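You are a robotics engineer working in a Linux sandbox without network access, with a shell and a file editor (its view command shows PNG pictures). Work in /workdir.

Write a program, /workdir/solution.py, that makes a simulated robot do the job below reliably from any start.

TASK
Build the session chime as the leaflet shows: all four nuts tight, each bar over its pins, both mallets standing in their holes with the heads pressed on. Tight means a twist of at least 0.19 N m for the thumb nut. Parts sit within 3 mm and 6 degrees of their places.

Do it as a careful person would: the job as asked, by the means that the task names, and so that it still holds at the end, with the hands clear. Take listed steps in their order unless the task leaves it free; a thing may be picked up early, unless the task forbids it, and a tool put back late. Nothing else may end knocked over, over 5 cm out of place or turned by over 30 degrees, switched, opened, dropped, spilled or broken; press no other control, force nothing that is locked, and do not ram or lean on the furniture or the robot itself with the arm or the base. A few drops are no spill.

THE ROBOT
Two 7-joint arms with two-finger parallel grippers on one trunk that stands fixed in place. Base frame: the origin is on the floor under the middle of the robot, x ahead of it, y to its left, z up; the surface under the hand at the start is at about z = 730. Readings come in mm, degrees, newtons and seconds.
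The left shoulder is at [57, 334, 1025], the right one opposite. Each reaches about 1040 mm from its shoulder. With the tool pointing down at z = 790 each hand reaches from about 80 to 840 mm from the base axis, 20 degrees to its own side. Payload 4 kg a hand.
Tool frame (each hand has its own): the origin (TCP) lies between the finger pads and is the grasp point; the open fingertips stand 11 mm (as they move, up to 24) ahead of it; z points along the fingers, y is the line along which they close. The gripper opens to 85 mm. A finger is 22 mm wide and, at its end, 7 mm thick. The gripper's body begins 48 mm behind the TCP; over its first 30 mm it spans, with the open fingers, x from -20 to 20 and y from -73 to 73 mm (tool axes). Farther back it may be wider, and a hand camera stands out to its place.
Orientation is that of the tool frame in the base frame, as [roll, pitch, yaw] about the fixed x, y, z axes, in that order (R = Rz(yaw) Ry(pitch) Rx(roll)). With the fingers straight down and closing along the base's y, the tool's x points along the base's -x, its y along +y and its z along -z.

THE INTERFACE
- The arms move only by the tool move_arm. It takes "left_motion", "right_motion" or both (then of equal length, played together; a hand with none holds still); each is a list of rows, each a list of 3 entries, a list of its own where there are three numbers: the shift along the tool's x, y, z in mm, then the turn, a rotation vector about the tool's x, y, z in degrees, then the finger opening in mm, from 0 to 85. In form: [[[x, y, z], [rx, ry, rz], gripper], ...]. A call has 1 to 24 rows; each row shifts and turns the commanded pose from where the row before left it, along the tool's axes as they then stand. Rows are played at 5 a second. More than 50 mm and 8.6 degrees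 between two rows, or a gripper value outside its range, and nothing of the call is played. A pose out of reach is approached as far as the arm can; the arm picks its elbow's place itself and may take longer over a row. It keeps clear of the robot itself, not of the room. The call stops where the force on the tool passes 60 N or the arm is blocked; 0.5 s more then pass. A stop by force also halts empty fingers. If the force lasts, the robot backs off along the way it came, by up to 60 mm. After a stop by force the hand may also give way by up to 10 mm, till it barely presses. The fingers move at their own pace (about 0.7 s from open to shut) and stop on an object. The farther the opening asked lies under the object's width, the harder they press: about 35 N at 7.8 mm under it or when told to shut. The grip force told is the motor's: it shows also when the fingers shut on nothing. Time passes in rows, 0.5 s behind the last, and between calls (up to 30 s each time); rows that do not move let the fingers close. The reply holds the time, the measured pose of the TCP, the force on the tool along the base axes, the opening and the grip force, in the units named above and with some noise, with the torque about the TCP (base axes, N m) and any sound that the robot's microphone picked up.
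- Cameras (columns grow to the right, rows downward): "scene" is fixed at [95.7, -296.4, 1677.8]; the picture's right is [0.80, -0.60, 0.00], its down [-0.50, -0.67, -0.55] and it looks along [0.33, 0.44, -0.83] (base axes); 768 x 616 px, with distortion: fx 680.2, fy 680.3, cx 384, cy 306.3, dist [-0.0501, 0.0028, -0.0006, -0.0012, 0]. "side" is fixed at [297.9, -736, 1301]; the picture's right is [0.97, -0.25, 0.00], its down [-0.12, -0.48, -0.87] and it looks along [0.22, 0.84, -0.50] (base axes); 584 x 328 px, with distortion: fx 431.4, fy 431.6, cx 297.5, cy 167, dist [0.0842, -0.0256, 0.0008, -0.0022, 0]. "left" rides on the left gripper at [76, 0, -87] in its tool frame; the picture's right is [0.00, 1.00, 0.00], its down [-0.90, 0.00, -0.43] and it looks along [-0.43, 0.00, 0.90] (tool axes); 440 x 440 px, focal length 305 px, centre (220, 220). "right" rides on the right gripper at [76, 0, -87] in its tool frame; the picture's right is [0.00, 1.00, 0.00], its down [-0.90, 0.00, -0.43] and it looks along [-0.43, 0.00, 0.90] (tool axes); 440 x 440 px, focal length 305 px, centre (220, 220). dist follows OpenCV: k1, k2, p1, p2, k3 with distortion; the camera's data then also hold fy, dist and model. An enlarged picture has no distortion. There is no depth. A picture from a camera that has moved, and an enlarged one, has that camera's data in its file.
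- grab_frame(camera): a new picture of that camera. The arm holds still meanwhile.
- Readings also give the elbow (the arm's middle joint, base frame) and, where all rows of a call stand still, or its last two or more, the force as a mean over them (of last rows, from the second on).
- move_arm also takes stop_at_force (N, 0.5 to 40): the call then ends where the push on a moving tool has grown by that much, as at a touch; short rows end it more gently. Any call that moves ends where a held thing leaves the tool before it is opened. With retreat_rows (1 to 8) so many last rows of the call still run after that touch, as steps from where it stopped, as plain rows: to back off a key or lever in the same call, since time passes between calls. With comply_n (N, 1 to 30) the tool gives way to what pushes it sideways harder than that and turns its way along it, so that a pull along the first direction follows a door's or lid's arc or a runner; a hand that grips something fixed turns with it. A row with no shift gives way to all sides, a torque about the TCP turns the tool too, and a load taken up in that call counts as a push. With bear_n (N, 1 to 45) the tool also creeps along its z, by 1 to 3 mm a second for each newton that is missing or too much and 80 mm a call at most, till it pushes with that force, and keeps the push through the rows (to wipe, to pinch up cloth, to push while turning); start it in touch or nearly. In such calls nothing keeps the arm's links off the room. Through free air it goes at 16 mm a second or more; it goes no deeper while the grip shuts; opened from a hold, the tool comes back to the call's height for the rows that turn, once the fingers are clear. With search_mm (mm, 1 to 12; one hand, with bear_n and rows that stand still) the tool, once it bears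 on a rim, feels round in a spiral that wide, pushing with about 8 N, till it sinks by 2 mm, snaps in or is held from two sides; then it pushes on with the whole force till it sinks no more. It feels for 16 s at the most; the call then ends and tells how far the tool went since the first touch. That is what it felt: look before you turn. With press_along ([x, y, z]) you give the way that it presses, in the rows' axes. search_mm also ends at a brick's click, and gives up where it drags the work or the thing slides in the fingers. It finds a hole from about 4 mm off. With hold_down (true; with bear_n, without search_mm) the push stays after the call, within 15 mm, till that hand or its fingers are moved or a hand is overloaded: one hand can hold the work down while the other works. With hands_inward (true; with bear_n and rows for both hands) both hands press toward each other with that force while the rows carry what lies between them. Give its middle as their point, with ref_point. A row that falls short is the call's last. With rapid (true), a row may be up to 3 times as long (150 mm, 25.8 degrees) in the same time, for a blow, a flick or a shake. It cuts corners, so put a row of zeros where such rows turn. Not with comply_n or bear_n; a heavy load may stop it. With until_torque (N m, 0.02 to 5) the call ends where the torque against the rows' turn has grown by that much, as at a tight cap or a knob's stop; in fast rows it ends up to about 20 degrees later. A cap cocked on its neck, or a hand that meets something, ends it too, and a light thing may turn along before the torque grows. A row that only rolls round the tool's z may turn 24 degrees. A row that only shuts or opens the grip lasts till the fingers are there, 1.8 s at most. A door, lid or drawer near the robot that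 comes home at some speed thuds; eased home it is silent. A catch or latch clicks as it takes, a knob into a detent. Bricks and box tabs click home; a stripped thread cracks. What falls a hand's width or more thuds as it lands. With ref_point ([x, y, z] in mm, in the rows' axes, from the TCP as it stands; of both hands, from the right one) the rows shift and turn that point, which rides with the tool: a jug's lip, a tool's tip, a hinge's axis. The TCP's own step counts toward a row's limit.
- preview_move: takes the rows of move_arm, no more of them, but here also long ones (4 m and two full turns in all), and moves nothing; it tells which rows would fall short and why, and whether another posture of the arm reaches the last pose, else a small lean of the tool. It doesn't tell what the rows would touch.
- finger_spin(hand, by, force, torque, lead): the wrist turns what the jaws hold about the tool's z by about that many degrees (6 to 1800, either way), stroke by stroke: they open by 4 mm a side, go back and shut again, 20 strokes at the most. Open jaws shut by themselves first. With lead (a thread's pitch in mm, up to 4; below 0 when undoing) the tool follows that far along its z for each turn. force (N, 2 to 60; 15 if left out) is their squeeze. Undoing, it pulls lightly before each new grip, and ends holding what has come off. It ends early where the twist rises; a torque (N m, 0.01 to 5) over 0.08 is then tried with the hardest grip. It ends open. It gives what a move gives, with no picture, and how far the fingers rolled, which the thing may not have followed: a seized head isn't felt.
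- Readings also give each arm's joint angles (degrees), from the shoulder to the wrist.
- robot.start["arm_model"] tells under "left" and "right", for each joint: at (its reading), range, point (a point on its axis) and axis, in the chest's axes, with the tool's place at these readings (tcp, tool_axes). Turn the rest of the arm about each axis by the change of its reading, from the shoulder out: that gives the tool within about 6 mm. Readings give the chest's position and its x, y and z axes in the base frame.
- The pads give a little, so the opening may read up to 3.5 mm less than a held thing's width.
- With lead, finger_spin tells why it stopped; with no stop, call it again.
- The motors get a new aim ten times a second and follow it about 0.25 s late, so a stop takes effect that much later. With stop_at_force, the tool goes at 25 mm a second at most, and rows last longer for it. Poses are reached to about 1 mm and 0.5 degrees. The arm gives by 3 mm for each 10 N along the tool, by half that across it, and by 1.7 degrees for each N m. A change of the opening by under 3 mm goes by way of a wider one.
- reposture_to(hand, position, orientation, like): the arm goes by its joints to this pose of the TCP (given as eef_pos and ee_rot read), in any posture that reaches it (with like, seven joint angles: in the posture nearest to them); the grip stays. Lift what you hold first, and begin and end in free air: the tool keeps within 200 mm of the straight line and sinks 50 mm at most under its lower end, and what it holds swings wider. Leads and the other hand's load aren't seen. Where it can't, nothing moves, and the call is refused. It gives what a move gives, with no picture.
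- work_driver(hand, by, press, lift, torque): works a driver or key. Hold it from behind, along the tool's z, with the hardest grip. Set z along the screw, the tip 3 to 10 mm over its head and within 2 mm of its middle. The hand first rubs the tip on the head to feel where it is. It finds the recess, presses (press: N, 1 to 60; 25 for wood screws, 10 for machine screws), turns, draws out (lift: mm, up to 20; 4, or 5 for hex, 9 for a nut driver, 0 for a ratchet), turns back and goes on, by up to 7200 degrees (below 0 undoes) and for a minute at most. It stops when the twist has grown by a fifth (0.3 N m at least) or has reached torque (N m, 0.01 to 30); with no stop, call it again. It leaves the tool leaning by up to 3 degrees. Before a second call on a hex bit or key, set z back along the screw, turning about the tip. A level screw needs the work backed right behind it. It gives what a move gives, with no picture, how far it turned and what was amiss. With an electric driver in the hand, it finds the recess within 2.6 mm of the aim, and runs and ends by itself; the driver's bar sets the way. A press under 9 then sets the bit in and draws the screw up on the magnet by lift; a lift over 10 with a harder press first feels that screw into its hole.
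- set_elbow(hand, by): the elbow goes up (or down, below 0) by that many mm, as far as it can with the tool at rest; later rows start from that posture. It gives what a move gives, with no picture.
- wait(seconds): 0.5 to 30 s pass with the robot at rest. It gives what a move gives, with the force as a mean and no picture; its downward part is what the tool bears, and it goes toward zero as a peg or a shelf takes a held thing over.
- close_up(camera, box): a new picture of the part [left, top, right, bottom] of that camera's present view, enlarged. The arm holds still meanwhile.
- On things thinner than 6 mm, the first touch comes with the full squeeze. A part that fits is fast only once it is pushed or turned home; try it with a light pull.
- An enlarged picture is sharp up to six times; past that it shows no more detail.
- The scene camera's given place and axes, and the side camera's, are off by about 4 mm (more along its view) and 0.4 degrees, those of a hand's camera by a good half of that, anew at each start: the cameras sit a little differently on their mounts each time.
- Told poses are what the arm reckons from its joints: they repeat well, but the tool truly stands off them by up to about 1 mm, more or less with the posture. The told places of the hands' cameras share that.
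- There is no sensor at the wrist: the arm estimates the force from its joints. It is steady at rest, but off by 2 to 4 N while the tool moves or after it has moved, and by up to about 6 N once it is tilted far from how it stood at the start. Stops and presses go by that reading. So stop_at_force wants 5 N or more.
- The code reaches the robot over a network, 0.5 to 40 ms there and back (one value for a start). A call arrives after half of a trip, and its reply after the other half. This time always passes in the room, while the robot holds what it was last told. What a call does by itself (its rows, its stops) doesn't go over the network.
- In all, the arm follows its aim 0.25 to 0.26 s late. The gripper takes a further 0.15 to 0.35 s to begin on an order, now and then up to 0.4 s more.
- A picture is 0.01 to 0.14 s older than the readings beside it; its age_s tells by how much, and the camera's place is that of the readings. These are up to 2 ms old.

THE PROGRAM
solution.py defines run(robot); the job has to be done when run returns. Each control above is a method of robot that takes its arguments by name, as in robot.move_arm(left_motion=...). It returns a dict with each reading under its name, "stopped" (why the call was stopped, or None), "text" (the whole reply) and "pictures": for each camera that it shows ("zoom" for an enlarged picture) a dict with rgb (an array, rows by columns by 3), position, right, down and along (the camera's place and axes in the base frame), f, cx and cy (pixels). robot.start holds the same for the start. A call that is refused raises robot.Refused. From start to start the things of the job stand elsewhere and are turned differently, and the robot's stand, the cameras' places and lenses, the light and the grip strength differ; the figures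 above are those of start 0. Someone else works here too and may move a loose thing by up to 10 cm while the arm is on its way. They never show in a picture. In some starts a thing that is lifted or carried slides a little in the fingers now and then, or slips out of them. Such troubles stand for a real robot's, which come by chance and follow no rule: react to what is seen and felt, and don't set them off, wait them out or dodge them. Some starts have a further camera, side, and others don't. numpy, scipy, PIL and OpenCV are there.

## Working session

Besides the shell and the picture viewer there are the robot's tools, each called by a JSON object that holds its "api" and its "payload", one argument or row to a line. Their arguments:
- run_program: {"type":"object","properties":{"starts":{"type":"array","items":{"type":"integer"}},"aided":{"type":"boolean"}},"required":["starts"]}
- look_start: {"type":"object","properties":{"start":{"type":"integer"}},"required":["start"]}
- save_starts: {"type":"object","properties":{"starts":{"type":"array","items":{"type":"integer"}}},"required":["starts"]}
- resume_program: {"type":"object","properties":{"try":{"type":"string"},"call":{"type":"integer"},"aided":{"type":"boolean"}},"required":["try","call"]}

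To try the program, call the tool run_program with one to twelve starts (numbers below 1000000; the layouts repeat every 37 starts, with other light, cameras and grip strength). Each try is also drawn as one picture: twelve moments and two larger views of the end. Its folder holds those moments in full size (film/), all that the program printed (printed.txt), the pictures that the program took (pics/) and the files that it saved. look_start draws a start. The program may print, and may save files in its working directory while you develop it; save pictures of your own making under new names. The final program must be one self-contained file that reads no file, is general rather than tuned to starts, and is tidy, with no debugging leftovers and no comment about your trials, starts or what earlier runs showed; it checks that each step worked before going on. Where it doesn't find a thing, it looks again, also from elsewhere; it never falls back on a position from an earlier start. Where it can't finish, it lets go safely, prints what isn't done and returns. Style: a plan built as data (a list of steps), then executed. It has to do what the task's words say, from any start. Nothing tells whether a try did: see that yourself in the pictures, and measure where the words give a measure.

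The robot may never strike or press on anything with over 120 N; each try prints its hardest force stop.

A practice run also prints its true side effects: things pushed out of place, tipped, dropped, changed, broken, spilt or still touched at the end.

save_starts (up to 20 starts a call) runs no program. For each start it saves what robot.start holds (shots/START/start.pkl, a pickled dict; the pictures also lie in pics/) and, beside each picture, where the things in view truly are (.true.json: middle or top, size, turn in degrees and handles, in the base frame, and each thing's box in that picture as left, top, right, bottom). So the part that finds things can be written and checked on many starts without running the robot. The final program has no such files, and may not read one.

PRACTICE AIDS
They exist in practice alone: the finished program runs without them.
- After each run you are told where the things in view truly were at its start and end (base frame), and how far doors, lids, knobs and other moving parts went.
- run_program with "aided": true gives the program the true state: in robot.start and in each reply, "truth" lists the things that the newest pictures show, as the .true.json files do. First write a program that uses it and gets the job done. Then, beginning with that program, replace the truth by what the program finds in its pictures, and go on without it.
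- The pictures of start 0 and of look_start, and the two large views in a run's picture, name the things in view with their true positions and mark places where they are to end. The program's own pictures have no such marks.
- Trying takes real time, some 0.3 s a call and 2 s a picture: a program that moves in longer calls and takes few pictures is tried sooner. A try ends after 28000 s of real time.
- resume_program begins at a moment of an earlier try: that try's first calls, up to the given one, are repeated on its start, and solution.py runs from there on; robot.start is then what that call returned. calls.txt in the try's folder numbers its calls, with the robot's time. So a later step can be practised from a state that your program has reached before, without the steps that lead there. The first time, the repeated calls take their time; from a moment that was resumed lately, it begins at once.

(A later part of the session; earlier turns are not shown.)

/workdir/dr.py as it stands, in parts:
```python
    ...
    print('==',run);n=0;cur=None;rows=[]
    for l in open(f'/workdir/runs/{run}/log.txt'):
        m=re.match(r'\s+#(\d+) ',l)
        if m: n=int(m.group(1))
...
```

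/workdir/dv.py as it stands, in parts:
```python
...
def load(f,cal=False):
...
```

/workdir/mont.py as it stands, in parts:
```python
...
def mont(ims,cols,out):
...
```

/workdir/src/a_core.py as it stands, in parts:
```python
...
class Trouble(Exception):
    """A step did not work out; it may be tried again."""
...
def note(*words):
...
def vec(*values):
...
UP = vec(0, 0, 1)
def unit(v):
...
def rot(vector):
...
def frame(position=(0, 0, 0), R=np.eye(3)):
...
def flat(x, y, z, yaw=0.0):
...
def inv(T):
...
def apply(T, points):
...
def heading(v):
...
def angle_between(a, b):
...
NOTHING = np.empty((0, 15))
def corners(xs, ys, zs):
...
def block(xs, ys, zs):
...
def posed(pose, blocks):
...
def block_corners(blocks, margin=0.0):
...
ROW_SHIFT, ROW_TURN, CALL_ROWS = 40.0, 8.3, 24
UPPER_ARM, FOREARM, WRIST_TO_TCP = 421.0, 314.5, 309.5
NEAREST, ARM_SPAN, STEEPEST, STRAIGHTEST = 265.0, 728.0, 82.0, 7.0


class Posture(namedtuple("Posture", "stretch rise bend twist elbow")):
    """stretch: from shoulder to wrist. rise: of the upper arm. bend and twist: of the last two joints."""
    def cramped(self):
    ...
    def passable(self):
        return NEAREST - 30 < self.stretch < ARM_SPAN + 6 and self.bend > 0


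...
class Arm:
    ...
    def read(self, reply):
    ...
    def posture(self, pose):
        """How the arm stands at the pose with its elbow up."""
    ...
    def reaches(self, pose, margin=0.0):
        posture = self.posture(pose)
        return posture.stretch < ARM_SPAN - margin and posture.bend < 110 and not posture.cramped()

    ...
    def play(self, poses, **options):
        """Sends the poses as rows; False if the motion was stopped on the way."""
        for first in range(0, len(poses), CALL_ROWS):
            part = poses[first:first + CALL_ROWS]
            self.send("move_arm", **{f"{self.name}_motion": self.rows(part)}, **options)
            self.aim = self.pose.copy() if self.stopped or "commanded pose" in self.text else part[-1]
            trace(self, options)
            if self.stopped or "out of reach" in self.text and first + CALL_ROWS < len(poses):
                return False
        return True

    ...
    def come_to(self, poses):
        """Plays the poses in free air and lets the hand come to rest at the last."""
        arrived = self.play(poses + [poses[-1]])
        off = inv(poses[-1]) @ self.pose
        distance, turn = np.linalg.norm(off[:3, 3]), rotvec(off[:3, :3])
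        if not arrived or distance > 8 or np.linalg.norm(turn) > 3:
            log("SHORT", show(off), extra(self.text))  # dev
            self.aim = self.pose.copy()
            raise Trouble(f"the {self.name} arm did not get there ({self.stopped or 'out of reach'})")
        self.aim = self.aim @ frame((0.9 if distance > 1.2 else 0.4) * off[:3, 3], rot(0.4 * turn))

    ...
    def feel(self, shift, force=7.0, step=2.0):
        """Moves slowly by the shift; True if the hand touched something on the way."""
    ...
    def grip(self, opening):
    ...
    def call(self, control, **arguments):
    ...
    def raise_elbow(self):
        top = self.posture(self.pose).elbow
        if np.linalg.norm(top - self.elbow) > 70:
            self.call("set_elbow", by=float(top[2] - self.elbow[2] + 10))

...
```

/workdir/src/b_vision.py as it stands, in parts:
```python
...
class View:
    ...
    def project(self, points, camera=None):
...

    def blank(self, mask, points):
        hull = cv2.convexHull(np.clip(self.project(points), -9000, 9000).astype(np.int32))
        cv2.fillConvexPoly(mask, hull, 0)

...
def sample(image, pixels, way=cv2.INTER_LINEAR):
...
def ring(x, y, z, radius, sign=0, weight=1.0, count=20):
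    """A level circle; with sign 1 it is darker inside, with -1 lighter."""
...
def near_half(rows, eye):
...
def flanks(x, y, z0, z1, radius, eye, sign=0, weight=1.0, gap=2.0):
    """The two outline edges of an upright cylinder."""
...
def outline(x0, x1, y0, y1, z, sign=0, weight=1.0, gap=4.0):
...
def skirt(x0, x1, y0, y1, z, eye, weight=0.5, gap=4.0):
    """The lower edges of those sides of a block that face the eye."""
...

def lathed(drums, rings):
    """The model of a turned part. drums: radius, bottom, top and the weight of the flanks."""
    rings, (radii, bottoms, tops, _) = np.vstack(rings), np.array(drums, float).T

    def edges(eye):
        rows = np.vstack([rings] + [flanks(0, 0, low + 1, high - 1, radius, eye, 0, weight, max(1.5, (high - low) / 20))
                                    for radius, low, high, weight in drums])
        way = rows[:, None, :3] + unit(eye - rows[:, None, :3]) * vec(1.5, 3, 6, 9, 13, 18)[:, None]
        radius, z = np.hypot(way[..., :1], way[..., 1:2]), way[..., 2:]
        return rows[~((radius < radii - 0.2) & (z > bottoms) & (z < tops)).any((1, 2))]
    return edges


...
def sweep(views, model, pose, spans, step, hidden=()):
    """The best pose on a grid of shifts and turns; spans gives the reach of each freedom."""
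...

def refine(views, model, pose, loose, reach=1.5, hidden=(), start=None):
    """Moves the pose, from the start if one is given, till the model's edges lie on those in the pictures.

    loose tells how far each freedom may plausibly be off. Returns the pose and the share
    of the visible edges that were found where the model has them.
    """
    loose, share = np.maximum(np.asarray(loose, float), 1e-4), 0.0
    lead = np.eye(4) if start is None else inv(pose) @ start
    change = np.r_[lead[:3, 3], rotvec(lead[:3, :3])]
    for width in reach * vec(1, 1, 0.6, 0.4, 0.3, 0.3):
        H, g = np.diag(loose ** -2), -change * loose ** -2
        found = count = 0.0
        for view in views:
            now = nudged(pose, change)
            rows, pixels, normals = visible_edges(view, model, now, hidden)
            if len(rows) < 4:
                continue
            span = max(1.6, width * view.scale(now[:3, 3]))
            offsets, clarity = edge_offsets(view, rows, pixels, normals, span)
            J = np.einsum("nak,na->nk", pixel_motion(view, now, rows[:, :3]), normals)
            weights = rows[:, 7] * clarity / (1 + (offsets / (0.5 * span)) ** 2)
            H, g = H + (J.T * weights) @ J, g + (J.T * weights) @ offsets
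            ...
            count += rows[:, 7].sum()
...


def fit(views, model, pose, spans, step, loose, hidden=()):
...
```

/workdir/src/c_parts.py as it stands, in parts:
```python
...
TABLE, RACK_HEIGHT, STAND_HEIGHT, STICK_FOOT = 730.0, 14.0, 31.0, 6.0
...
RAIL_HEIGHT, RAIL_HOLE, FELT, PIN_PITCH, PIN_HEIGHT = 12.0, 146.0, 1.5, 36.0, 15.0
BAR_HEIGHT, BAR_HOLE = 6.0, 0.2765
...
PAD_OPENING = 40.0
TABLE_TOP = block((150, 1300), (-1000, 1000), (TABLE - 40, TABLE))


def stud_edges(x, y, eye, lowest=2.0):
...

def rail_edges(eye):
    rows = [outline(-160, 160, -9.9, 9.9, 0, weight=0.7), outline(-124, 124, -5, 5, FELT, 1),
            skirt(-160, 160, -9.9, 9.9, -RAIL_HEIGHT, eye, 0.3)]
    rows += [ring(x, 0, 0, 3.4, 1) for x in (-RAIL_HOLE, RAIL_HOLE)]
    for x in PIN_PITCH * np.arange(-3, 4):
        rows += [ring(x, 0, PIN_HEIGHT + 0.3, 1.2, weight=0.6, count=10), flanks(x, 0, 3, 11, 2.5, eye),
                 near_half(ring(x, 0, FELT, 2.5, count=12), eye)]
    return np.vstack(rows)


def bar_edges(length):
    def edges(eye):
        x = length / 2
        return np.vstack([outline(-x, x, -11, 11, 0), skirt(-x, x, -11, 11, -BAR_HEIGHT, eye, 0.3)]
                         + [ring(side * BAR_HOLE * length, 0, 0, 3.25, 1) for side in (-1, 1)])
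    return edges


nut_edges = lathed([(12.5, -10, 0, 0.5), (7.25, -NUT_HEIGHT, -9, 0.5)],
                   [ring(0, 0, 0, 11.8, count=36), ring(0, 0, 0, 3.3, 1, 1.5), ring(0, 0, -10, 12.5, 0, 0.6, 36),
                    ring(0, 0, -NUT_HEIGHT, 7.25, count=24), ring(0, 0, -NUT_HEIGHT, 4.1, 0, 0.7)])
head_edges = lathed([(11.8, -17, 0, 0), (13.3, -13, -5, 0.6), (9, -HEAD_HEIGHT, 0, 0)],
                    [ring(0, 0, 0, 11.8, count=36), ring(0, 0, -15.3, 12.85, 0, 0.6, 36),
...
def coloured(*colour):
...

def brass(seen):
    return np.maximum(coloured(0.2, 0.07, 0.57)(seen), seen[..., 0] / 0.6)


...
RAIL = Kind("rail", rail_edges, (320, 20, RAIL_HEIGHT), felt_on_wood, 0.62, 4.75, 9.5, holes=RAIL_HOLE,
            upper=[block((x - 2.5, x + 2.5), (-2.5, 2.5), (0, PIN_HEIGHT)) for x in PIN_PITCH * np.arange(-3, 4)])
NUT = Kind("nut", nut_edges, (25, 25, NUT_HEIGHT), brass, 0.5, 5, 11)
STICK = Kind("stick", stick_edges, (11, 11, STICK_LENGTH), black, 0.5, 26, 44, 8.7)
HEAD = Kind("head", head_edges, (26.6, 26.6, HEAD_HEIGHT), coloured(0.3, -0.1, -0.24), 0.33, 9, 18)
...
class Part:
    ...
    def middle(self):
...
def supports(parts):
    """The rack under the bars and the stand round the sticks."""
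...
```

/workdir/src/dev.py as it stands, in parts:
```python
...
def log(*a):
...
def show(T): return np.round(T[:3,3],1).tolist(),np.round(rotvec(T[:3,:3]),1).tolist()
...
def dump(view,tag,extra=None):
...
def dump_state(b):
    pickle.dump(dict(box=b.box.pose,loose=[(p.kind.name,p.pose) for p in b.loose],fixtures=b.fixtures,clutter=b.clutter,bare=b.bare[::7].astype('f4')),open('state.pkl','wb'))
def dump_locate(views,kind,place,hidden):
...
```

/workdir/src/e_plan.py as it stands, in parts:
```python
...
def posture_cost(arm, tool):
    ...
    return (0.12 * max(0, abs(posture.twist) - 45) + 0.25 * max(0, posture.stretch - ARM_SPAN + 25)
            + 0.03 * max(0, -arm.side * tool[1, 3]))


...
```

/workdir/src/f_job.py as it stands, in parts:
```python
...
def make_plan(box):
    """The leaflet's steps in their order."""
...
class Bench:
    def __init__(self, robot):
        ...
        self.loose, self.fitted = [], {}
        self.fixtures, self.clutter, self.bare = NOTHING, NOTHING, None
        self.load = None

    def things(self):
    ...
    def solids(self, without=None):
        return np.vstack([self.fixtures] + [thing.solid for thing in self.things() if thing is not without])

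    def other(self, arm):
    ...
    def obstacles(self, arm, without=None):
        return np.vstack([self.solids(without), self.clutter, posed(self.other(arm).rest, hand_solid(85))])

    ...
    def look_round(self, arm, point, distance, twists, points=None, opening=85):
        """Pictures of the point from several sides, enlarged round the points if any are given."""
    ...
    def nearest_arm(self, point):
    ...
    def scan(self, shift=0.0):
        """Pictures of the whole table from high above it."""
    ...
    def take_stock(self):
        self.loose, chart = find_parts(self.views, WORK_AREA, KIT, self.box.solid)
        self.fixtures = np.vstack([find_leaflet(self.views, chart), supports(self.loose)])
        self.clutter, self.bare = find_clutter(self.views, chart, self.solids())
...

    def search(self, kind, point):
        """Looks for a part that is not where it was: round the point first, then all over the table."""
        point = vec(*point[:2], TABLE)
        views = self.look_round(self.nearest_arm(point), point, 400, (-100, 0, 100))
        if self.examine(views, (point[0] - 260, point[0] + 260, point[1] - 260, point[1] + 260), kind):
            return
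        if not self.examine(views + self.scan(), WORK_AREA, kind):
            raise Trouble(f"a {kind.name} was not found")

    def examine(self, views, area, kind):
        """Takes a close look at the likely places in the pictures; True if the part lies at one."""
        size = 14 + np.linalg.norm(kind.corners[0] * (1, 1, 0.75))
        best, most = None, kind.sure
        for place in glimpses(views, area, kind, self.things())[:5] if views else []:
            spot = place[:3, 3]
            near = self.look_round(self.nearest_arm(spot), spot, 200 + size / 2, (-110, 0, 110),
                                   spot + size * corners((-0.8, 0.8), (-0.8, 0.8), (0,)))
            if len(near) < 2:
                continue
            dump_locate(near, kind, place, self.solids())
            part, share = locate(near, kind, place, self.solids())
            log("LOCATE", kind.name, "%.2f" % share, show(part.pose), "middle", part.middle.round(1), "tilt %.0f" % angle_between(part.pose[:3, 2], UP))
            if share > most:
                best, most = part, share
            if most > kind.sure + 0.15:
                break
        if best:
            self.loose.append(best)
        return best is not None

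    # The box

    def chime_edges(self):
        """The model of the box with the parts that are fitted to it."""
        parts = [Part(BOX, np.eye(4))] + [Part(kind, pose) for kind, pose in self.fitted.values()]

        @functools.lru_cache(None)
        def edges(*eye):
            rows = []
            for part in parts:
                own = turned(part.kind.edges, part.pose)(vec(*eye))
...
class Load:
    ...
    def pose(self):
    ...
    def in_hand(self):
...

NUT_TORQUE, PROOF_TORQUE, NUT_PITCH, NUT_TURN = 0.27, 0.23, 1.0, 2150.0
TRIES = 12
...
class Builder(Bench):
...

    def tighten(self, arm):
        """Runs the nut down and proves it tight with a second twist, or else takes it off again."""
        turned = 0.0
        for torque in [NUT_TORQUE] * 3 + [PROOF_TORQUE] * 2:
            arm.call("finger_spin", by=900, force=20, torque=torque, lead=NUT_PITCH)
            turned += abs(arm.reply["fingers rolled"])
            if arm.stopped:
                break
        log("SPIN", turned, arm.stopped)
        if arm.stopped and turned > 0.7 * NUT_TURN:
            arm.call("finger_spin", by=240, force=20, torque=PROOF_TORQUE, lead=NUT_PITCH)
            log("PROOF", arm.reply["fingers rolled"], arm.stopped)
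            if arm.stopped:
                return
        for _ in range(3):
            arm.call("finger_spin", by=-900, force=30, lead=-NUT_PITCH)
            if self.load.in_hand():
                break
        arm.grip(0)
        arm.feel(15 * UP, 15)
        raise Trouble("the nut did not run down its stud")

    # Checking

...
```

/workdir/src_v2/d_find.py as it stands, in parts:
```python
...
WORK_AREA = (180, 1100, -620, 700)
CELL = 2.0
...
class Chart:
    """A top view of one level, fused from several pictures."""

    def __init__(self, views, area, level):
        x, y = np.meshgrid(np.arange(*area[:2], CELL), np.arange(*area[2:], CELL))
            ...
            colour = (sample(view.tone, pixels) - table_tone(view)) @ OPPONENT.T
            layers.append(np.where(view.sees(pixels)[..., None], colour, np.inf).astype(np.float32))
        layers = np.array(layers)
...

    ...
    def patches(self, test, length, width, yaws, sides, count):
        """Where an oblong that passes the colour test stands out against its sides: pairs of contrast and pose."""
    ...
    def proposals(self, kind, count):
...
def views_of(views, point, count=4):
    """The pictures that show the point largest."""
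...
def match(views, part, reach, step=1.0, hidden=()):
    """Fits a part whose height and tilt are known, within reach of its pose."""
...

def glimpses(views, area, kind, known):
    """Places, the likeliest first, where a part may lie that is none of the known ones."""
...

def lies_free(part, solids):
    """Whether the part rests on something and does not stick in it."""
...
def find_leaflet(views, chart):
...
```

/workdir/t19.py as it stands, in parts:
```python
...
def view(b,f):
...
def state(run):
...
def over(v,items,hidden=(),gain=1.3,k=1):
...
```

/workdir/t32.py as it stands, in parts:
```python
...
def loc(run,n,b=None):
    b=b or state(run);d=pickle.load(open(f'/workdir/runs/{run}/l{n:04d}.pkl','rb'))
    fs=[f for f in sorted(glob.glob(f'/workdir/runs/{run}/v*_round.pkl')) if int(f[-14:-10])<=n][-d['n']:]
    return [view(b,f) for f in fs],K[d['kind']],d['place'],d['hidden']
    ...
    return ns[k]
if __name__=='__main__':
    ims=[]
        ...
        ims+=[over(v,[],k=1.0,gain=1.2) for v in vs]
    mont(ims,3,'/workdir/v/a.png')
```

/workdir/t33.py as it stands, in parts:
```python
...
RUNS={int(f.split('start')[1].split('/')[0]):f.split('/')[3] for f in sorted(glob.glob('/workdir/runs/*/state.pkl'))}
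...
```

```bash
cd /workdir && python3 - <<'E'
def sub(p,a,b):
    s=open(p).read();assert s.count(a)==1,(p,a,s.count(a));open(p,'w').write(s.replace(a,b))
p='src/a_core.py'
sub(p,"NEAREST, ARM_SPAN, STEEPEST, STRAIGHTEST = 265.0, 728.0, 82.0, 7.0\n","NEAREST, ARM_SPAN, STEEPEST, STRAIGHTEST = 265.0, 728.0, 82.0, 7.0\n# Walls may stand beside the table, so elbows and hands keep within these distances from its middle.\nELBOW_ROOM, HAND_ROOM = 485.0, 560.0\n")
sub(p,"return NEAREST - 30 < self.stretch < ARM_SPAN + 6 and self.bend > 0","return NEAREST - 30 < self.stretch < ARM_SPAN + 6 and self.bend > 0 and abs(self.elbow[1]) < ELBOW_ROOM + 10\n\n    def near_wall(self):\n        \"\"\"Whether the elbow, which the arm places by itself, might swing out too far.\"\"\"\n        return abs(self.elbow[1]) > ELBOW_ROOM - 60 or self.stretch < NEAREST + 50")
sub(p,"return posture.stretch < ARM_SPAN - margin and posture.bend < 110 and not posture.cramped()","return (posture.stretch < ARM_SPAN - margin and posture.bend < 110 and abs(posture.elbow[1]) < ELBOW_ROOM\n                and not posture.cramped())")
sub(p,"""        for first in range(0, len(poses), CALL_ROWS):
            part = poses[first:first + CALL_ROWS]
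""","""        wary = not options and len(poses) > 7 and any(self.posture(pose).near_wall() for pose in poses)
        size = 4 if wary else CALL_ROWS
        for first in range(0, len(poses), size):
            if wary:
                self.raise_elbow()
            part = poses[first:first + size]
""")
sub(p,"first + CALL_ROWS < len(poses)","first + size < len(poses)")
sub(p,"if np.linalg.norm(top - self.elbow) > 70:","if np.linalg.norm(top - self.elbow) > 70 or self.side * self.elbow[1] > max(self.side * top[1] + 15, ELBOW_ROOM - 35):")
p='src/c_parts.py'
sub(p,"TABLE_TOP = block((150, 1300), (-1000, 1000), (TABLE - 40, TABLE))\n","TABLE_TOP = block((150, 1300), (-1000, 1000), (TABLE - 40, TABLE))\nWALLS = np.vstack([block((-300, 1300), side * vec(HAND_ROOM, 1000), (0, 2000)) for side in (-1, 1)])\n")
p='src/e_plan.py'
sub(p,"            + 0.03 * max(0, -arm.side * tool[1, 3]))","            + 0.2 * max(0, abs(posture.elbow[1]) - ELBOW_ROOM + 60) + 0.03 * max(0, -arm.side * tool[1, 3]))")
p='src/f_job.py'
sub(p,"self.clutter, posed(self.other","self.clutter, WALLS, posed(self.other")
s=open(p).read();a=s.index("    def tighten");b=s.index("    # Checking")
s=s[:a]+'''    def tighten(self, arm):
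        """Runs the nut down till the twist shows it tight; one that binds early is taken off again."""
        turned, stops = 0.0, 0
        for squeeze, torque in [(20, NUT_TORQUE)] * 2 + [(60, NUT_TORQUE)] * 2 + [(60, LEAST_TORQUE)] * 3:
            arm.call("finger_spin", by=900, force=squeeze, torque=torque, lead=NUT_PITCH)
            turned, stops = turned + abs(arm.reply["fingers rolled"]), stops + bool(arm.stopped)
            log("SPIN", turned, arm.stopped)
            if arm.stopped and turned > 0.85 * NUT_TURN:
                return
            if stops == 3:
                break
        if stops < 3:
            note("The twist did not rise as the nut was turned.")
            return
        for _ in range(3):
            arm.call("finger_spin", by=-900, force=30, lead=-NUT_PITCH)
            if self.load.in_hand():
                break
        arm.grip(0)
        arm.feel(12 * UP, 6)
        raise Trouble("the nut binds on its stud")

'''+s[b:]
s=s.replace("NUT_TORQUE, PROOF_TORQUE,","NUT_TORQUE, LEAST_TORQUE,")
open(p,'w').write(s)
E
python3 cy.py 022_start3 355 366 200 | cut -c1-200; grep "PULL\|GRIP pink" runs/022_start{3,7,45}/log.txt | cut -c1-200
cat > t35.py <<'E'
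from t33 import *
for s,run in RUNS.items():
    b=state(run);vs=[view(b,f) for f in sorted(glob.glob(f'/workdir/runs/{run}/v00[0-3]*_survey.pkl'))][:8]
    ch=Chart(vs,WORK_AREA,TABLE+12);out=[]
    for p in b.loose:
        if p.kind is RAIL:
            pts=apply(p.pose,corners((-155,-134,-130,130,134,155),(-4,0,4),(0,)))
            out.append(np.median(sample(ch.colour.astype('f4'),(pts[:,:2]-ch.origin)/CELL),0))
    t=ch.colour[ch.seen&~ch.odd]
    print(s,np.round(out,2).tolist(),'table sd',t.std(0).round(3))
E
python3 t35.py
```

```text
#355 l [643.2,79.7,817.2] yaw -0.3 tilt 0.1 F [0.7,-0.6,-2.3] w 26.9
#356 l [643.3,79.8,869.3] yaw -0.3 tilt 0.1 F [-0.3,-1.2,-2.1] w 44.9
PLACED purple bar 1 0.93 ([1.0,0.1,1.0],[-0.3,-0.3,-0.1])
PULL pink bar left ([1000.5,411.2,735.9],[-0.0,0.0,68.5]) tilt 58 [1037.  443.  753.] [976. 438. 755.]
#358 l [924.1,405.5,884.3] yaw 4.4 tilt 46.3 F [0.6,-1.1,-1.0] w 0.0
#359 l [1040.0,443.9,795.1] yaw 4.7 tilt 58.5 F [0.7,-1.0,0.0] w 0.0
SHORT ([11.6,-0.3,-3.5],[0.1,0.5,0.0]) []
NOTE pink bar: the left arm did not get there (out of reach)
PULL pink bar left ([1000.5,411.2,735.9],[-0.0,0.0,68.5]) tilt 58 [1037.  443.  753.] [976. 438. 755.]
#360 l [1034.1,442.3,771.4] yaw 4.7 tilt 57.6 F [0.7,-2.8,-1.3] w 0.0
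SHORT ([-11.7,0.8,4.0],[0.1,-0.4,-0.0]) []
NOTE pink bar: the left arm did not get there (out of reach)
PULL pink bar left ([1000.5,411.2,735.9],[-0.0,0.0,68.5]) tilt 58 [1037.  443.  753.] [976. 438. 755.]
#361 l [1036.7,444.0,783.8] yaw 4.7 tilt 57.6 F [0.2,-1.9,-0.4] w 0.0
#362 l [1036.9,443.7,760.2] yaw 4.6 tilt 58.2 F [0.8,-1.6,-1.3] w 0.0
#363 l [1036.6,443.4,752.9] yaw 4.6 tilt 58.2 F [1.8,-1.6,-0.4] w 0.0 {7.0}
#364 l [975.6,439.2,755.4] yaw 4.5 tilt 49.4 F [1.3,-2.3,-1.6] w 0.0 {30}
#365 l [975.0,438.9,785.2] yaw 4.5 tilt 49.4 F [1.8,-2.9,-2.2] w 0.0
NOTE pink bar: the pink bar had to be pulled into reach
#366 l [975.5,438.5,984.5] yaw 4.4 tilt 49.4 F [0.0,-2.2,-0.8] w 0.0
runs/022_start3/log.txt:PULL pink bar left ([1000.5, 411.2, 735.9], [-0.0, 0.0, 68.5]) tilt 58 [1037.  443.  753.] [976. 438. 755.]
runs/022_start3/log.txt:PULL pink bar left ([1000.5, 411.2, 735.9], [-0.0, 0.0, 68.5]) tilt 58 [1037.  443.  753.] [976. 438. 755.]
runs/022_start3/log.txt:PULL pink bar left ([1000.5, 411.2, 735.9], [-0.0, 0.0, 68.5]) tilt 58 [1037.  443.  753.] [976. 438. 755.]
runs/022_start3/log.txt:PULL pink bar left ([971.4, 407.2, 735.5], [0.1, 0.0, 91.7]) tilt 46 [997. 437. 756.] [935. 443. 757.]
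runs/022_start3/log.txt:GRIP pink bar left ([946.2, 401.8, 735.4], [0.1, -0.1, 120.7]) cost -1 tilt 46 roll 0 skew 24 bite 4.1 off 0 of 315
runs/022_start3/log.txt:GRIP pink bar right ([480.6, -90.4, 736.0], [-0.0, 0.0, 54.6]) cost 9 tilt 0 roll 0 skew 0 bite 4.8 off 0 of 13070
runs/022_start7/log.txt:PULL pink bar left ([867.8, 178.9, 736.0], [0.0, -0.0, 173.8]) tilt 34 [821. 187. 762.] [760. 203. 762.]
runs/022_start7/log.txt:GRIP pink bar left ([807.2, 197.2, 736.1], [-0.1, -1.2, 174.1]) cost -55 tilt 34 roll 1 skew 0 bite 4.6 off 0 of 4155
runs/022_start45/log.txt:PULL pink bar left ([840.7, 375.2, 735.5], [-0.0, -0.0, 62.2]) tilt 40 [841. 339. 756.] [785. 367. 757.]
runs/022_start45/log.txt:GRIP pink bar left ([817.8, 399.2, 736.0], [0.2, 0.1, 25.8]) cost -73 tilt 9 roll 0 skew 0 bite 4.1 off 0 of 3590
1 [[0.2199999988079071, 0.07999999821186066, 0.14000000059604645], [0.14000000059604645, 0.10999999940395355, 0.1899999976158142]] table sd [0.182 0.022 0.031]
17 [[0.20000000298023224, 0.10000000149011612, 0.17000000178813934], [0.14000000059604645, 0.11999999731779099, 0.2199999988079071]] table sd [0.182 0.022 0.034]
3 [[0.20000000298023224, 0.09000000357627869, 0.20000000298023224], [0.10000000149011612, 0.10999999940395355, 0.23999999463558197]] table sd [0.163 0.022 0.037]
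4 [[0.20999999344348907, 0.09000000357627869, 0.18000000715255737], [0.11999999731779099, 0.10999999940395355, 0.2199999988079071]] table sd [0.186 0.019 0.032]
5 [[0.09000000357627869, 0.09000000357627869, 0.14000000059604645], [0.09000000357627869, 0.10000000149011612, 0.1899999976158142]] table sd [0.204 0.023 0.04 ]
7 [[0.07000000029802322, 0.09000000357627869, 0.17000000178813934], [0.1599999964237213, 0.10999999940395355, 0.20000000298023224]] table sd [0.174 0.023 0.033]
0 [[0.11999999731779099, 0.10999999940395355, 0.18000000715255737], [0.17000000178813934, 0.09000000357627869, 0.1599999964237213]] table sd [0.189 0.023 0.03 ]
10 [[0.1899999976158142, 0.10999999940395355, 0.18000000715255737], [0.10000000149011612, 0.11999999731779099, 0.2199999988079071]] table sd [0.177 0.024 0.033]
11 [[0.10000000149011612, 0.11999999731779099, 0.20000000298023224], [0.03999999910593033, 0.10999999940395355, 0.18000000715255737]] table sd [0.21  0.031 0.045]
6 [[0.18000000715255737, 0.10999999940395355, 0.20000000298023224], [0.25999999046325684, 0.10000000149011612, 0.18000000715255737]] table sd [0.173 0.021 0.032]
8 [[0.20999999344348907, 0.07000000029802322, 0.12999999523162842], [0.11999999731779099, 0.09000000357627869, 0.20000000298023224]] table sd [0.187 0.025 0.029]
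9 [[0.03999999910593033, 0.07999999821186066, 0.15000000596046448], [0.17000000178813934, 0.10999999940395355, 0.20000000298023224]] table sd [0.19  0.024 0.037]
12 [[0.11999999731779099, 0.10000000149011612, 0.17000000178813934], [0.17000000178813934, 0.10999999940395355, 0.18000000715255737]] table sd [0.199 0.023 0.038]
13 [[0.18000000715255737, 0.09000000357627869, 0.18000000715255737], [0.20000000298023224, 0.10000000149011612, 0.1899999976158142]] table sd [0.197 0.021 0.032]
15 [[0.20999999344348907, 0.10000000149011612, 0.18000000715255737], [0.17000000178813934, 0.10999999940395355, 0.20000000298023224]] table sd [0.178 0.024 0.039]
16 [[0.10000000149011612, 0.09000000357627869, 0.1599999964237213], [0.18000000715255737, 0.10000000149011612, 0.18000000715255737]] table sd [0.19  0.021 0.035]
18 [[0.05999999865889549, 0.10000000149011612, 0.17000000178813934], [0.17000000178813934, 0.10000000149011612, 0.15000000596046448]] table sd [0.196 0.029 0.04 ]
19 [[0.15000000596046448, 0.09000000357627869, 0.17000000178813934], [0.2199999988079071, 0.09000000357627869, 0.1899999976158142]] table sd [0.189 0.022 0.037]
45 [[0.2199999988079071, 0.07000000029802322, 0.15000000596046448], [0.10999999940395355, 0.09000000357627869, 0.1899999976158142]] table sd [0.195 0.026 0.03 ]
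54 [[0.10999999940395355, 0.10999999940395355, 0.1899999976158142], [0.10999999940395355, 0.11999999731779099, 0.20000000298023224]] table sd [0.224 0.027 0.045]
```

```bash
cd /workdir && cp -r src src_v3 && cat > ed.py <<'E'
def sub(p,a,b):
    p='/workdir/src/'+p;s=open(p).read();assert s.count(a)==1,(p,a,s.count(a));open(p,'w').write(s.replace(a,b))
def cut(p,a,b,new):
    p='/workdir/src/'+p;s=open(p).read();i=s.index(a);k=s.index(b,i);open(p,'w').write(s[:i]+new+s[k:])
E
python3 - <<'E'
from ed import *
sub('a_core.py',"""        arrived = self.play(poses + [poses[-1]])
        off =""","""        arrived = self.play(poses + [poses[-1]])
        if arrived and np.linalg.norm(self.position - poses[-1][:3, 3]) > 4:
            arrived = self.play([poses[-1]] * 6)
        off =""")
sub('b_vision.py',"def lathed(drums, rings):",'''def slab(length, width, height, eye, weight=1.0):
    """The visible edges of a block; those round its top count most, unless it is seen from the side."""
    def from_above(y, depth):
        return lambda eye: np.vstack([outline(-length / 2, length / 2, -y, y, 0, weight=weight),
                                      skirt(-length / 2, length / 2, -y, y, -depth, eye, 0.3)])
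    if eye[2] > 0.45 * abs(eye[1]):
        return from_above(width / 2, height)(eye)
    side = math.copysign(1, eye[1])
    return turned(from_above(height / 2, width), frame((0, side * width / 2, -height / 2), rot((-90 * side, 0, 0))))(eye)


def lathed(drums, rings):''')
cut('c_parts.py',"def rail_edges(eye):","nut_edges =",'''def rail_edges(eye):
    rows, rise = [slab(320, 19.8, RAIL_HEIGHT, eye, 0.7)], unit(eye[1:])[1]
    pins = PIN_PITCH * np.arange(-3, 4)
    if rise > 0.3:
        rows += [outline(-124, 124, -5, 5, FELT, 1)] + [ring(x, 0, 0, 3.4, 1) for x in (-RAIL_HOLE, RAIL_HOLE)]
        rows += [near_half(ring(x, 0, FELT, 2.5, count=12), eye) for x in pins]
    if rise > -0.6:
        lowest = 3 - 12 * min(rise, 0)
        rows += [ring(x, 0, PIN_HEIGHT + 0.3, 1.2, weight=0.6, count=10) for x in pins]
        rows += [flanks(x, 0, lowest, 11, 2.5, eye, gap=2 if rise > 0.3 else 1) for x in pins]
    return np.vstack(rows)


def bar_edges(length):
    def edges(eye):
        rise = unit(eye[1:])[1]
        holes = [ring(side * BAR_HOLE * length, 0, -BAR_HEIGHT * (rise < 0), 3.25, 1) for side in (-1, 1) if abs(rise) > 0.3]
        return np.vstack([slab(length, 22, BAR_HEIGHT, eye)] + holes)
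    return edges


''')
E
cat > t36.py <<'E'
from t32 import *
def events(run):
    """first search after each drop: overview views, kind, drop point"""
    import re
    n=0;out=[];plan=None;done=[];title=None
    for l in open(f'/workdir/runs/{run}/log.txt'):
        m=re.match(r'\s+#(\d+) ',l)
        if m: n=int(m.group(1))
        if l.startswith('STEP'): title=l[5:].strip()
        if l.startswith('PLACED'): done.append(title)
        if l.startswith('GRIP'): out.append(('G',title,np.array(eval(l[l.index('(['):l.index('])')+2])[0])))
        if l.startswith('DROP') or 'held thing left' in l and l.startswith('NOTE'): out.append(('D',title,n,list(done),eval(l[l.index('['):]) if l[0]=='D' else None))
    return out
def scene(run,k):
    b=state(run);plan={s.title:s for s in make_plan(b.box.pose)};j=0
    for e in events(run):
        if e[0]=='G':
            for p in b.loose:
                if np.linalg.norm(p.pose[:3,3]-e[2])<6: b.loose.remove(p)
        elif j<k: j+=1
        else:
            b.fitted={t:(plan[t].kind,plan[t].seat) for t in e[3]}
            fs=[f for f in sorted(glob.glob(f'/workdir/runs/{run}/v*_round.pkl')) if int(f[-14:-10])>e[2]][:3]
            pt=apply(b.box.pose,e[4]) if e[4] else vec(518,-23,820)
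            return b,[view(b,f) for f in fs],plan[e[1]].kind,pt,e[2]
CASES=[(f'021_start{s}',k) for s in (3,7,12,13,15,16,18,19) for k in range(sum(e[0]=='D' for e in events(f'021_start{s}')))]
if __name__=='__main__':
    ims=[]
    for i,(run,k) in enumerate(CASES):
        b,vs,kind,pt,n=scene(run,k);v=vs[1];im=over(v,[],gain=1.15);cv2.circle(im,tuple(int(x) for x in v.project(vec(*pt[:2],740))),4,(0,255,255),1)
        cv2.putText(im,f'{i} {run[9:]} {kind.name}',(4,20),0,.7,(255,255,0),2);ims.append(cv2.resize(im,(320,320),interpolation=cv2.INTER_AREA))
    mont(ims,6,'/workdir/v/a.png');print(len(ims))
E
python3 t36.py
```

```text
24
```

View /workdir/v/a.png

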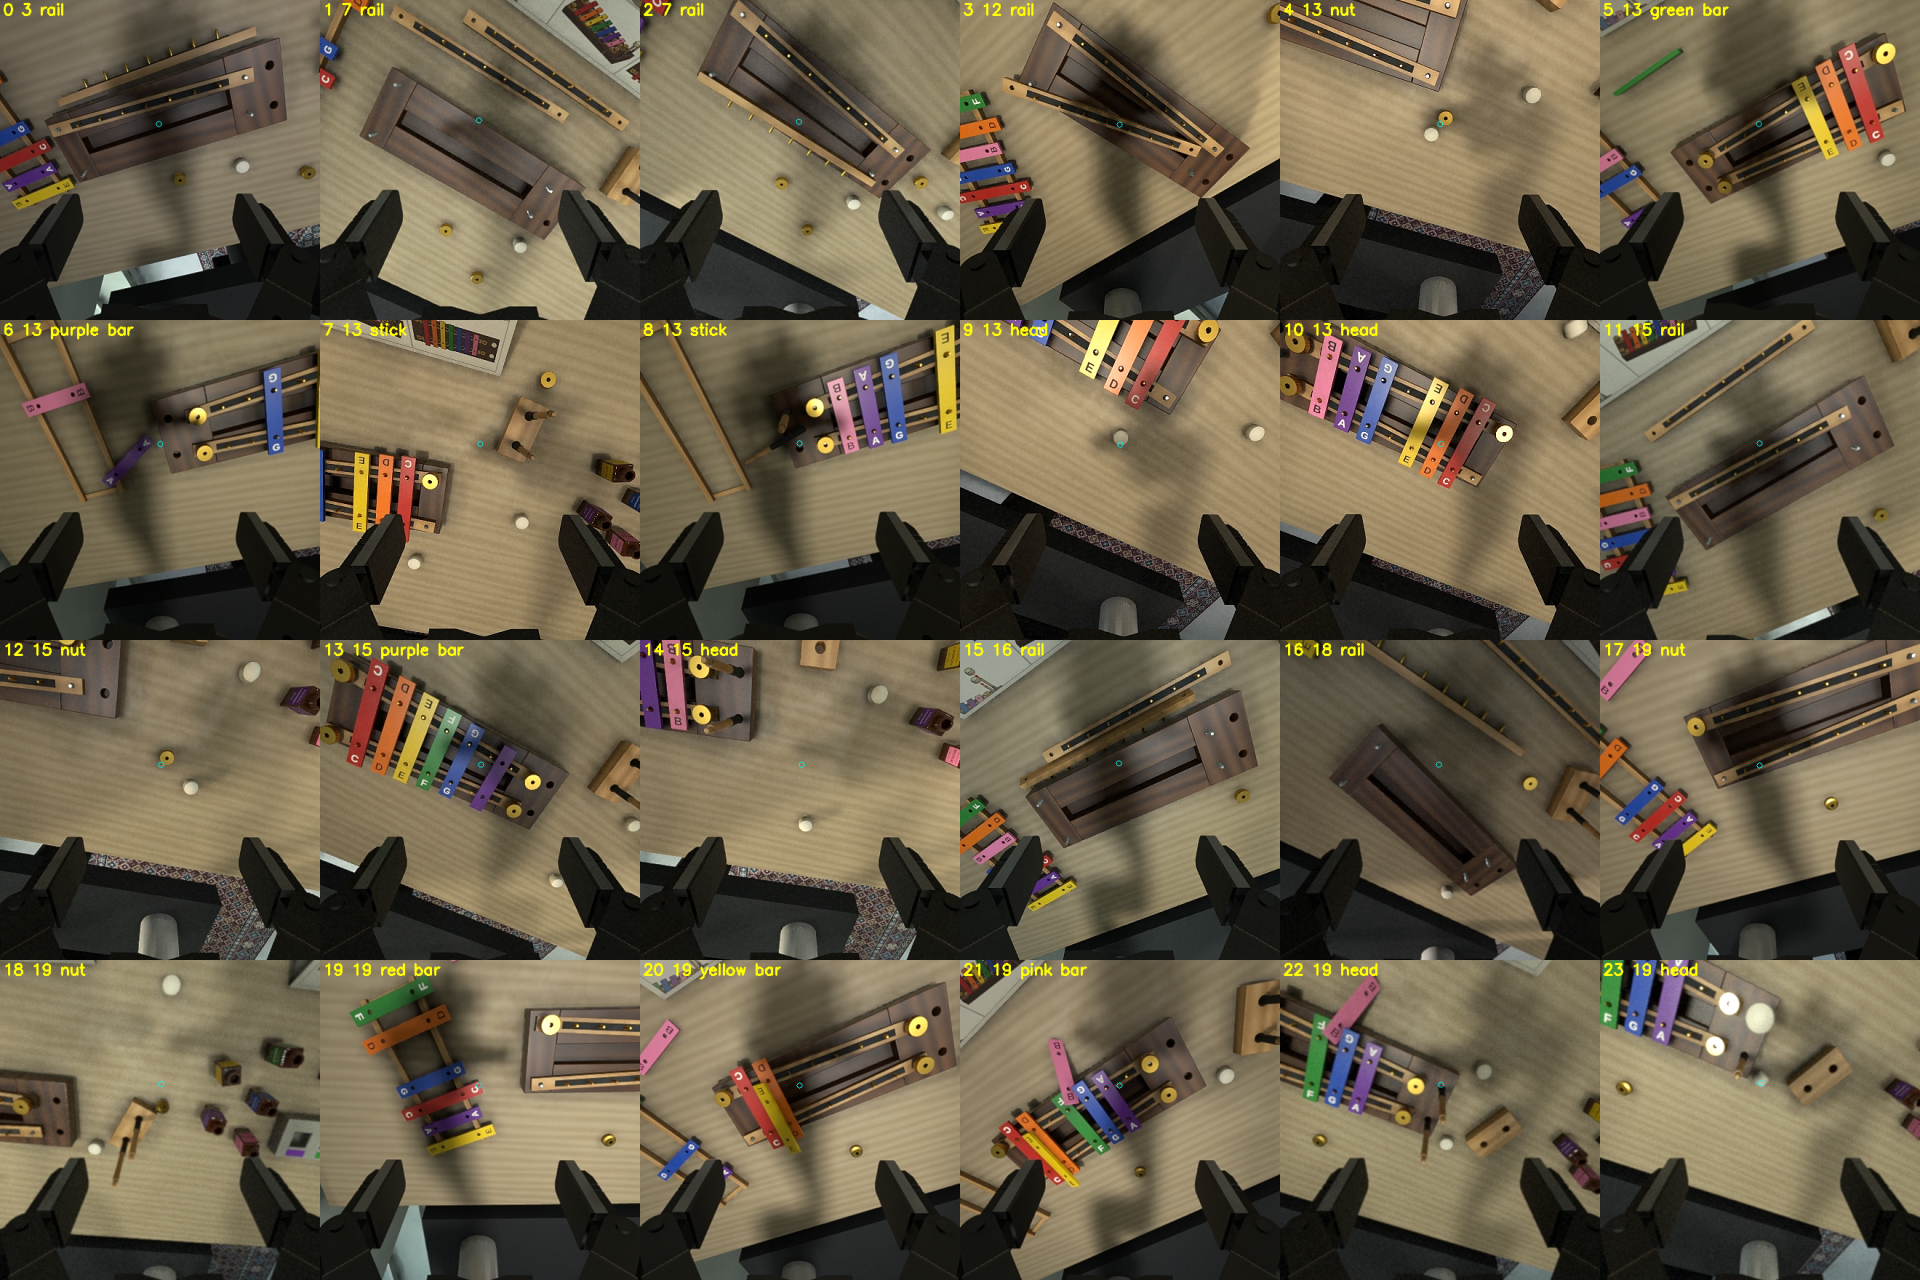

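```bash
cd /workdir && python3 - <<'E'
from ed import *
sub('b_vision.py','''    def blank(self, mask, points):''','''    def free_of(self, blocks):
        """Where the picture shows none of the blocks."""
        mask = np.ones(self.rgb.shape[:2], np.uint8)
        for points in block_corners(blocks, 1.5):
            self.blank(mask, points)
        return mask

    def blank(self, mask, points):''')
sub('d_find.py','''    """A top view of one level, fused from several pictures."""

    def __init__(self, views, area, level):''','''    """A top view of one level, fused from several pictures; the ignored blocks look like table in it."""

    def __init__(self, views, area, level, ignored=NOTHING):''')
sub('d_find.py','''            layers.append(''','''            colour *= sample(view.free_of(ignored), pixels)[..., None]
            layers.append(''')
cut('d_find.py','def glimpses(','def lies_free','''def glimpses(views, area, kind, ignored):
    """Places, the likeliest first, where a part may lie outside the ignored blocks."""
    places = []
    for level in TABLE + vec(8, 24, 42, 58):
        chart = Chart(views, area, level, ignored)
        places += chart.proposals(kind, 6 if kind.round else 2)
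        if kind is STICK:
            places += chart.patches(black, 70, 10, np.arange(0, 180, 10), (-90, 90), 4)
        if kind is RAIL:
            places += chart.patches(beech, 320, 14, np.arange(0, 180, 2), (-90, 90), 2)
    chosen = []
    for contrast, place in sorted(places, key=lambda pair: -pair[0]):
        apart = [np.abs((inv(place) @ other)[:3, 3]) for other in chosen]
        if on_bench(place[:3, 3]) and not any(x < 12 + kind.length / 6 and y < 12 and z < 20 for x, y, z in apart):
            chosen.append(place)
    return chosen


def on_bench(point):
    return point[0] > 215 and abs(point[1]) < HAND_ROOM - 70


def attitudes(kind):
    """The ways in which a fallen part may lie, as poses round the middle of what was glimpsed; and the spans to search."""
    middle = frame((0, 0, kind.height * (0.75 if kind is STICK else 0.5)))
    if kind is STICK:
        turns, spans = [(0, 0), *itertools.product((45, 60, 75, 90, 105, 120), (0, 180))], (14, 6, 14, 0, 7, 7)
    elif kind.round:
        turns, spans = [(0, 0), (180, 0), *itertools.product((45, 90), range(0, 360, 20))], (6, 6, 12, 0, 0, 0)
    elif kind is RAIL:
        turns, spans = itertools.product((0, -7, 7), (0, -35, 35, -90, 90, -120, 120)), (18, 6, 12, 0, 3.5, 2)
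    else:
        turns, spans = itertools.product((0, -14, 14, -28, 28), (0, -30, 30, -60, 60, 90)), (12, 6, 12, 0, 7, 5)
    if kind.round:
        return [frame(R=rot((0, 0, yaw)) @ rot((0, tilt, 0))) @ middle for tilt, yaw in turns], spans
    return [frame(R=rot((0, pitch, 0)) @ rot((roll, 0, 0))) @ middle for pitch, roll in turns], spans


def locate(views, kind, place, solids):
    """The part as it lies, any way up, near the place; and the share of its edges found."""
    (poses, spans), starts = attitudes(kind), []
    step = 2 if kind in (NUT, HEAD) else 3
    for attitude in poses:
        model = turned(kind.edges, attitude)
        level = sweep(views, model, place, spans, step, solids)
        starts.append((refine(views, model, level, (5, 5, 5, 15, 15, 15), 1.5 * step, solids, rounds=3), attitude))
    poses = [level @ attitude for (level, _), attitude in sorted(starts, key=lambda start: -start[0][1])[:4]]
    if kind is RAIL:
        poses = [pose @ frame((pins * PIN_PITCH, 0, 0)) for pose in poses[:3] for pins in range(-2, 3)]
    return max((trace_part(views, kind, pose, solids) for pose in poses), key=lambda fit: fit[1])


def trace_part(views, kind, pose, solids):
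    """Fits a fallen part in all its freedoms."""
    pose, share = refine(views, kind.edges, pose, (3, 3, 3, 8, 8, 0 if kind.round else 3), 2.5, solids)
    part = Part(kind, pose, strayed=True)
    if kind in (NUT, HEAD) and abs(pose[2, 2]) > 0.985:
        pose = frame(part.middle, rot((0, 0 if pose[2, 2] > 0 else 180, 0))) @ frame((0, 0, kind.height / 2))
    part.pose, share = refine(views, kind.edges, pose, (2, 2, 2, 0, 0, 0), 1.5, solids)
    return part, share * lies_free(part, solids)


''')
sub('b_vision.py',"hidden=(), start=None):","hidden=(), start=None, rounds=6):")
sub('b_vision.py',"reach * vec(1, 1, 0.6, 0.4, 0.3, 0.3):","reach * vec(1, 1, 0.6, 0.4, 0.3, 0.3)[::6 // rounds]:")
sub('c_parts.py',"def brass(seen):","beech = coloured(0.15, 0.1, 0.18)\n\n\ndef brass(seen):")
sub('f_job.py',"self.fixtures, self.clutter, self.bare = NOTHING, NOTHING, None","self.leaflet = self.fixtures = self.clutter = NOTHING\n        self.bare = None")
sub('f_job.py',"np.vstack([self.fixtures] +","np.vstack([self.leaflet, self.fixtures] +")
sub('f_job.py',"self.fixtures = np.vstack([find_leaflet(self.views, chart), supports(self.loose)])","self.leaflet, self.fixtures = find_leaflet(self.views, chart), supports(self.loose)")
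cut('f_job.py',"    def search(","    # The box",'''    def search(self, kind, point):
        """Looks for a part that is not where it was: round the point first, then all over the table."""
        point = vec(*point[:2], TABLE)
        views = self.look_round(self.nearest_arm(point), point, 400, (-100, 0, 100))
        part, share = self.examine(views, (point[0] - 260, point[0] + 260, point[1] - 260, point[1] + 260), kind, point)
        if share < kind.sure + 0.12:
            part, share = max((part, share), self.examine(views + self.scan(), WORK_AREA, kind, point), key=lambda fit: fit[1])
        if share < kind.sure - 0.08:
            raise Trouble(f"a {kind.name} was not found")
        self.loose.append(part)

    def suspects(self, views, area, kind, point):
        """What the pictures show that may be the lost part, the likeliest first."""
        alike = [thing.solid for thing in self.things() if thing.kind is kind or {thing.kind, kind} == {NUT, HEAD}]
        ignored = np.vstack([self.leaflet[:1], self.fixtures if kind is RAIL else NOTHING] + alike)
        fits = [locate(near, kind, place, self.solids()) for place in glimpses(views, area, kind, ignored)[:8]
                if (near := views_of(views, place[:3, 3], 3))]
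        chosen = []
        for part, share in sorted(fits, key=lambda fit: np.linalg.norm(fit[0].middle - point) / 2000 - fit[1]):
            log("suspect %.2f" % share, part.middle.round(), "tilt %.0f" % angle_between(part.pose[:3, 2], UP))
            if share > 0.5 * kind.sure and all(np.linalg.norm(part.middle - other.middle) > 15 for other in chosen):
                chosen.append(part)
        return chosen

    def examine(self, views, area, kind, point):
        """Takes a close look at the suspects; returns the best of them and the share of its edges found."""
        size, best = 14 + np.linalg.norm(kind.corners[0] * (1, 1, 0.75)), (None, 0)
        for suspect in self.suspects(views, area, kind, point)[:3] if views else []:
            spot = apply(suspect.pose, (0, 0, -kind.height * (0.75 if kind is STICK else 0.5)))
            near = self.look_round(self.nearest_arm(spot), spot, 200 + size / 2, (-110, 0, 110),
                                   spot + size * corners((-0.8, 0.8), (-0.8, 0.8), (0,)))
            if len(near) < 2:
                continue
            place = flat(*spot, heading(suspect.pose[:, 2 if kind.round else 0]))
            dump_locate(near, kind, place, self.solids())
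            part, share = max(trace_part(near, kind, suspect.pose, self.solids()), locate(near, kind, place, self.solids()),
                              key=lambda fit: fit[1])
            log("LOCATE", kind.name, "%.2f" % share, show(part.pose), "middle", part.middle.round(1), "tilt %.0f" % angle_between(part.pose[:3, 2], UP))
            best = max(best, (part, share), key=lambda fit: fit[1])
            if share > kind.sure + 0.12:
                break
        return best

''')
sub('dev.py',"fixtures=b.fixtures,","fixtures=np.vstack([b.leaflet,b.fixtures]),")
E
sed -i 's/b.fixtures,b.clutter,b.bare=st\[.fixtures.\],/b.leaflet=st["fixtures"][:2];b.fixtures,b.clutter,b.bare=st["fixtures"][2:],/' t19.py
cat > t37.py <<'E'
from t36 import *
import t18
from multiprocessing import Pool
def one(i):
    run,k=CASES[i];b,vs,kind,pt,n=scene(run,k);pt=vec(*pt[:2],TABLE);t=time.time();L=[]
    t18.log=lambda *a:L.append(a[0][8:]+'@'+','.join('%.0f'%x for x in a[1])+a[2].replace('ilt ',''))
    S=b.suspects(vs,(pt[0]-260,pt[0]+260,pt[1]-260,pt[1]+260),kind,pt)
    v=vs[1];im=over(v,[(kind.edges,S[0].pose)] if S else [],gain=1.15,k=2)
    c=np.clip(v.project(S[0].middle)*2 if S else vec(440,440),0,880);h=int(np.clip(max(kind.length,kind.height)*.9+40,80,320));c=np.clip(c,h,880-h).astype(int)
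    im=cv2.resize(im[c[1]-h:c[1]+h,c[0]-h:c[0]+h],(300,300),interpolation=cv2.INTER_AREA);cv2.putText(im,str(i),(4,20),0,.7,(255,255,0),2)
    return im,f'{i} {kind.name} {time.time()-t:.0f}s '+' '.join(L[:4]),S[0].pose if S else None
if __name__=='__main__':
    I=[int(x) for x in sys.argv[1:]] or range(len(CASES))
    with Pool(2) as P: R=P.map(one,I,1)
    for r in R: print(r[1])
    mont([r[0] for r in R],6,'/workdir/v/a.png');pickle.dump({i:r[2] for i,r in zip(I,R)},open('/workdir/v/susp.pkl','wb'))
E
OMP_NUM_THREADS=1 timeout 570 python3 t37.py
```

```text
0 rail 68s 0.90@720,130,739t90 0.58@720,21,739t91 0.57@720,21,740t91 0.50@715,265,739t124
1 rail 63s 0.84@673,34,735t0 0.61@664,85,757t127 0.49@676,-75,736t1 0.51@662,130,767t126
2 rail 84s 0.83@491,-16,775t89 0.83@491,-16,775t89 0.83@491,-16,776t91 0.56@486,92,775t90
3 rail 74s 0.86@466,45,772t0 0.61@527,83,772t0 0.54@499,60,771t117 0.33@422,17,786t119
4 nut 6s 0.97@484,-190,738t0 0.59@486,-188,748t39 0.00@647,-127,734t46 0.00@678,-248,799t80
5 green bar 26s 0.78@755,178,740t88 0.50@751,168,753t86 0.45@753,241,739t87 0.44@754,241,736t86
6 purple bar 20s 0.94@541,283,741t9 0.93@541,283,741t8 0.00@668,364,743t8 0.00@668,364,743t8
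7 stick 37s 0.84@706,-258,810t0 0.84@706,-258,810t0 0.78@555,-48,783t85 0.72@578,-49,789t92
8 stick 29s 0.69@606,-39,791t95 0.66@581,-60,771t98 0.57@752,186,741t92 0.54@753,170,741t95
9 head 8s 0.83@451,-118,738t10 0.83@233,-303,740t89 0.67@236,-271,739t42 0.00@565,-141,726t0
10 head 9s 0.70@796,-156,741t39 0.56@565,2,793t79 0.53@788,-154,754t51 0.00@579,-146,765t78
11 rail 47s 0.82@746,37,736t0 0.63@732,88,758t125 0.53@750,-72,746t5 0.52@753,-71,741t3
12 nut 6s 0.97@485,-251,738t0 0.69@544,-1,801t87 0.55@488,-251,749t41 0.53@571,-480,740t44
13 purple bar 22s 0.94@586,-46,783t2 0.94@586,-46,783t1 0.40@649,-43,786t5 0.37@522,-48,785t3
14 head 5s 0.82@390,-280,740t0 0.71@248,-21,750t41 0.53@241,-92,744t56 0.00@271,-250,800t44
15 rail 68s 0.74@635,53,741t117 0.68@617,55,745t78 0.52@637,62,758t128 0.53@635,-46,767t120
16 rail 71s 0.88@607,35,740t89 0.71@603,142,740t88 0.59@489,-94,758t126 0.60@612,-73,740t89
17 nut 7s 0.82@374,67,737t180 0.69@620,400,748t58 0.58@446,382,763t78 0.53@432,409,752t85
18 nut 7s 0.63@498,-459,747t112 0.48@581,-37,791t97 0.00@572,-283,739t40 0.00@653,-369,775t41
19 red bar 23s 0.94@464,390,747t2 0.50@465,390,758t17 0.00@582,436,745t7 0.00@582,437,744t9
20 yellow bar 22s 0.89@519,167,787t23 0.35@444,167,782t23 0.00@508,160,750t33 0.00@585,168,764t37
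21 pink bar 18s 0.75@632,55,766t49 0.75@632,55,766t49 0.19@637,30,769t86 0.00@683,42,738t48
22 head 9s 0.78@627,-161,739t0 0.60@497,18,773t44 0.41@553,-33,781t44 0.00@552,-19,757t46
23 head 8s 0.76@618,21,740t60 0.62@490,-146,740t12 0.52@586,-399,747t38 0.40@540,-35,780t44
```

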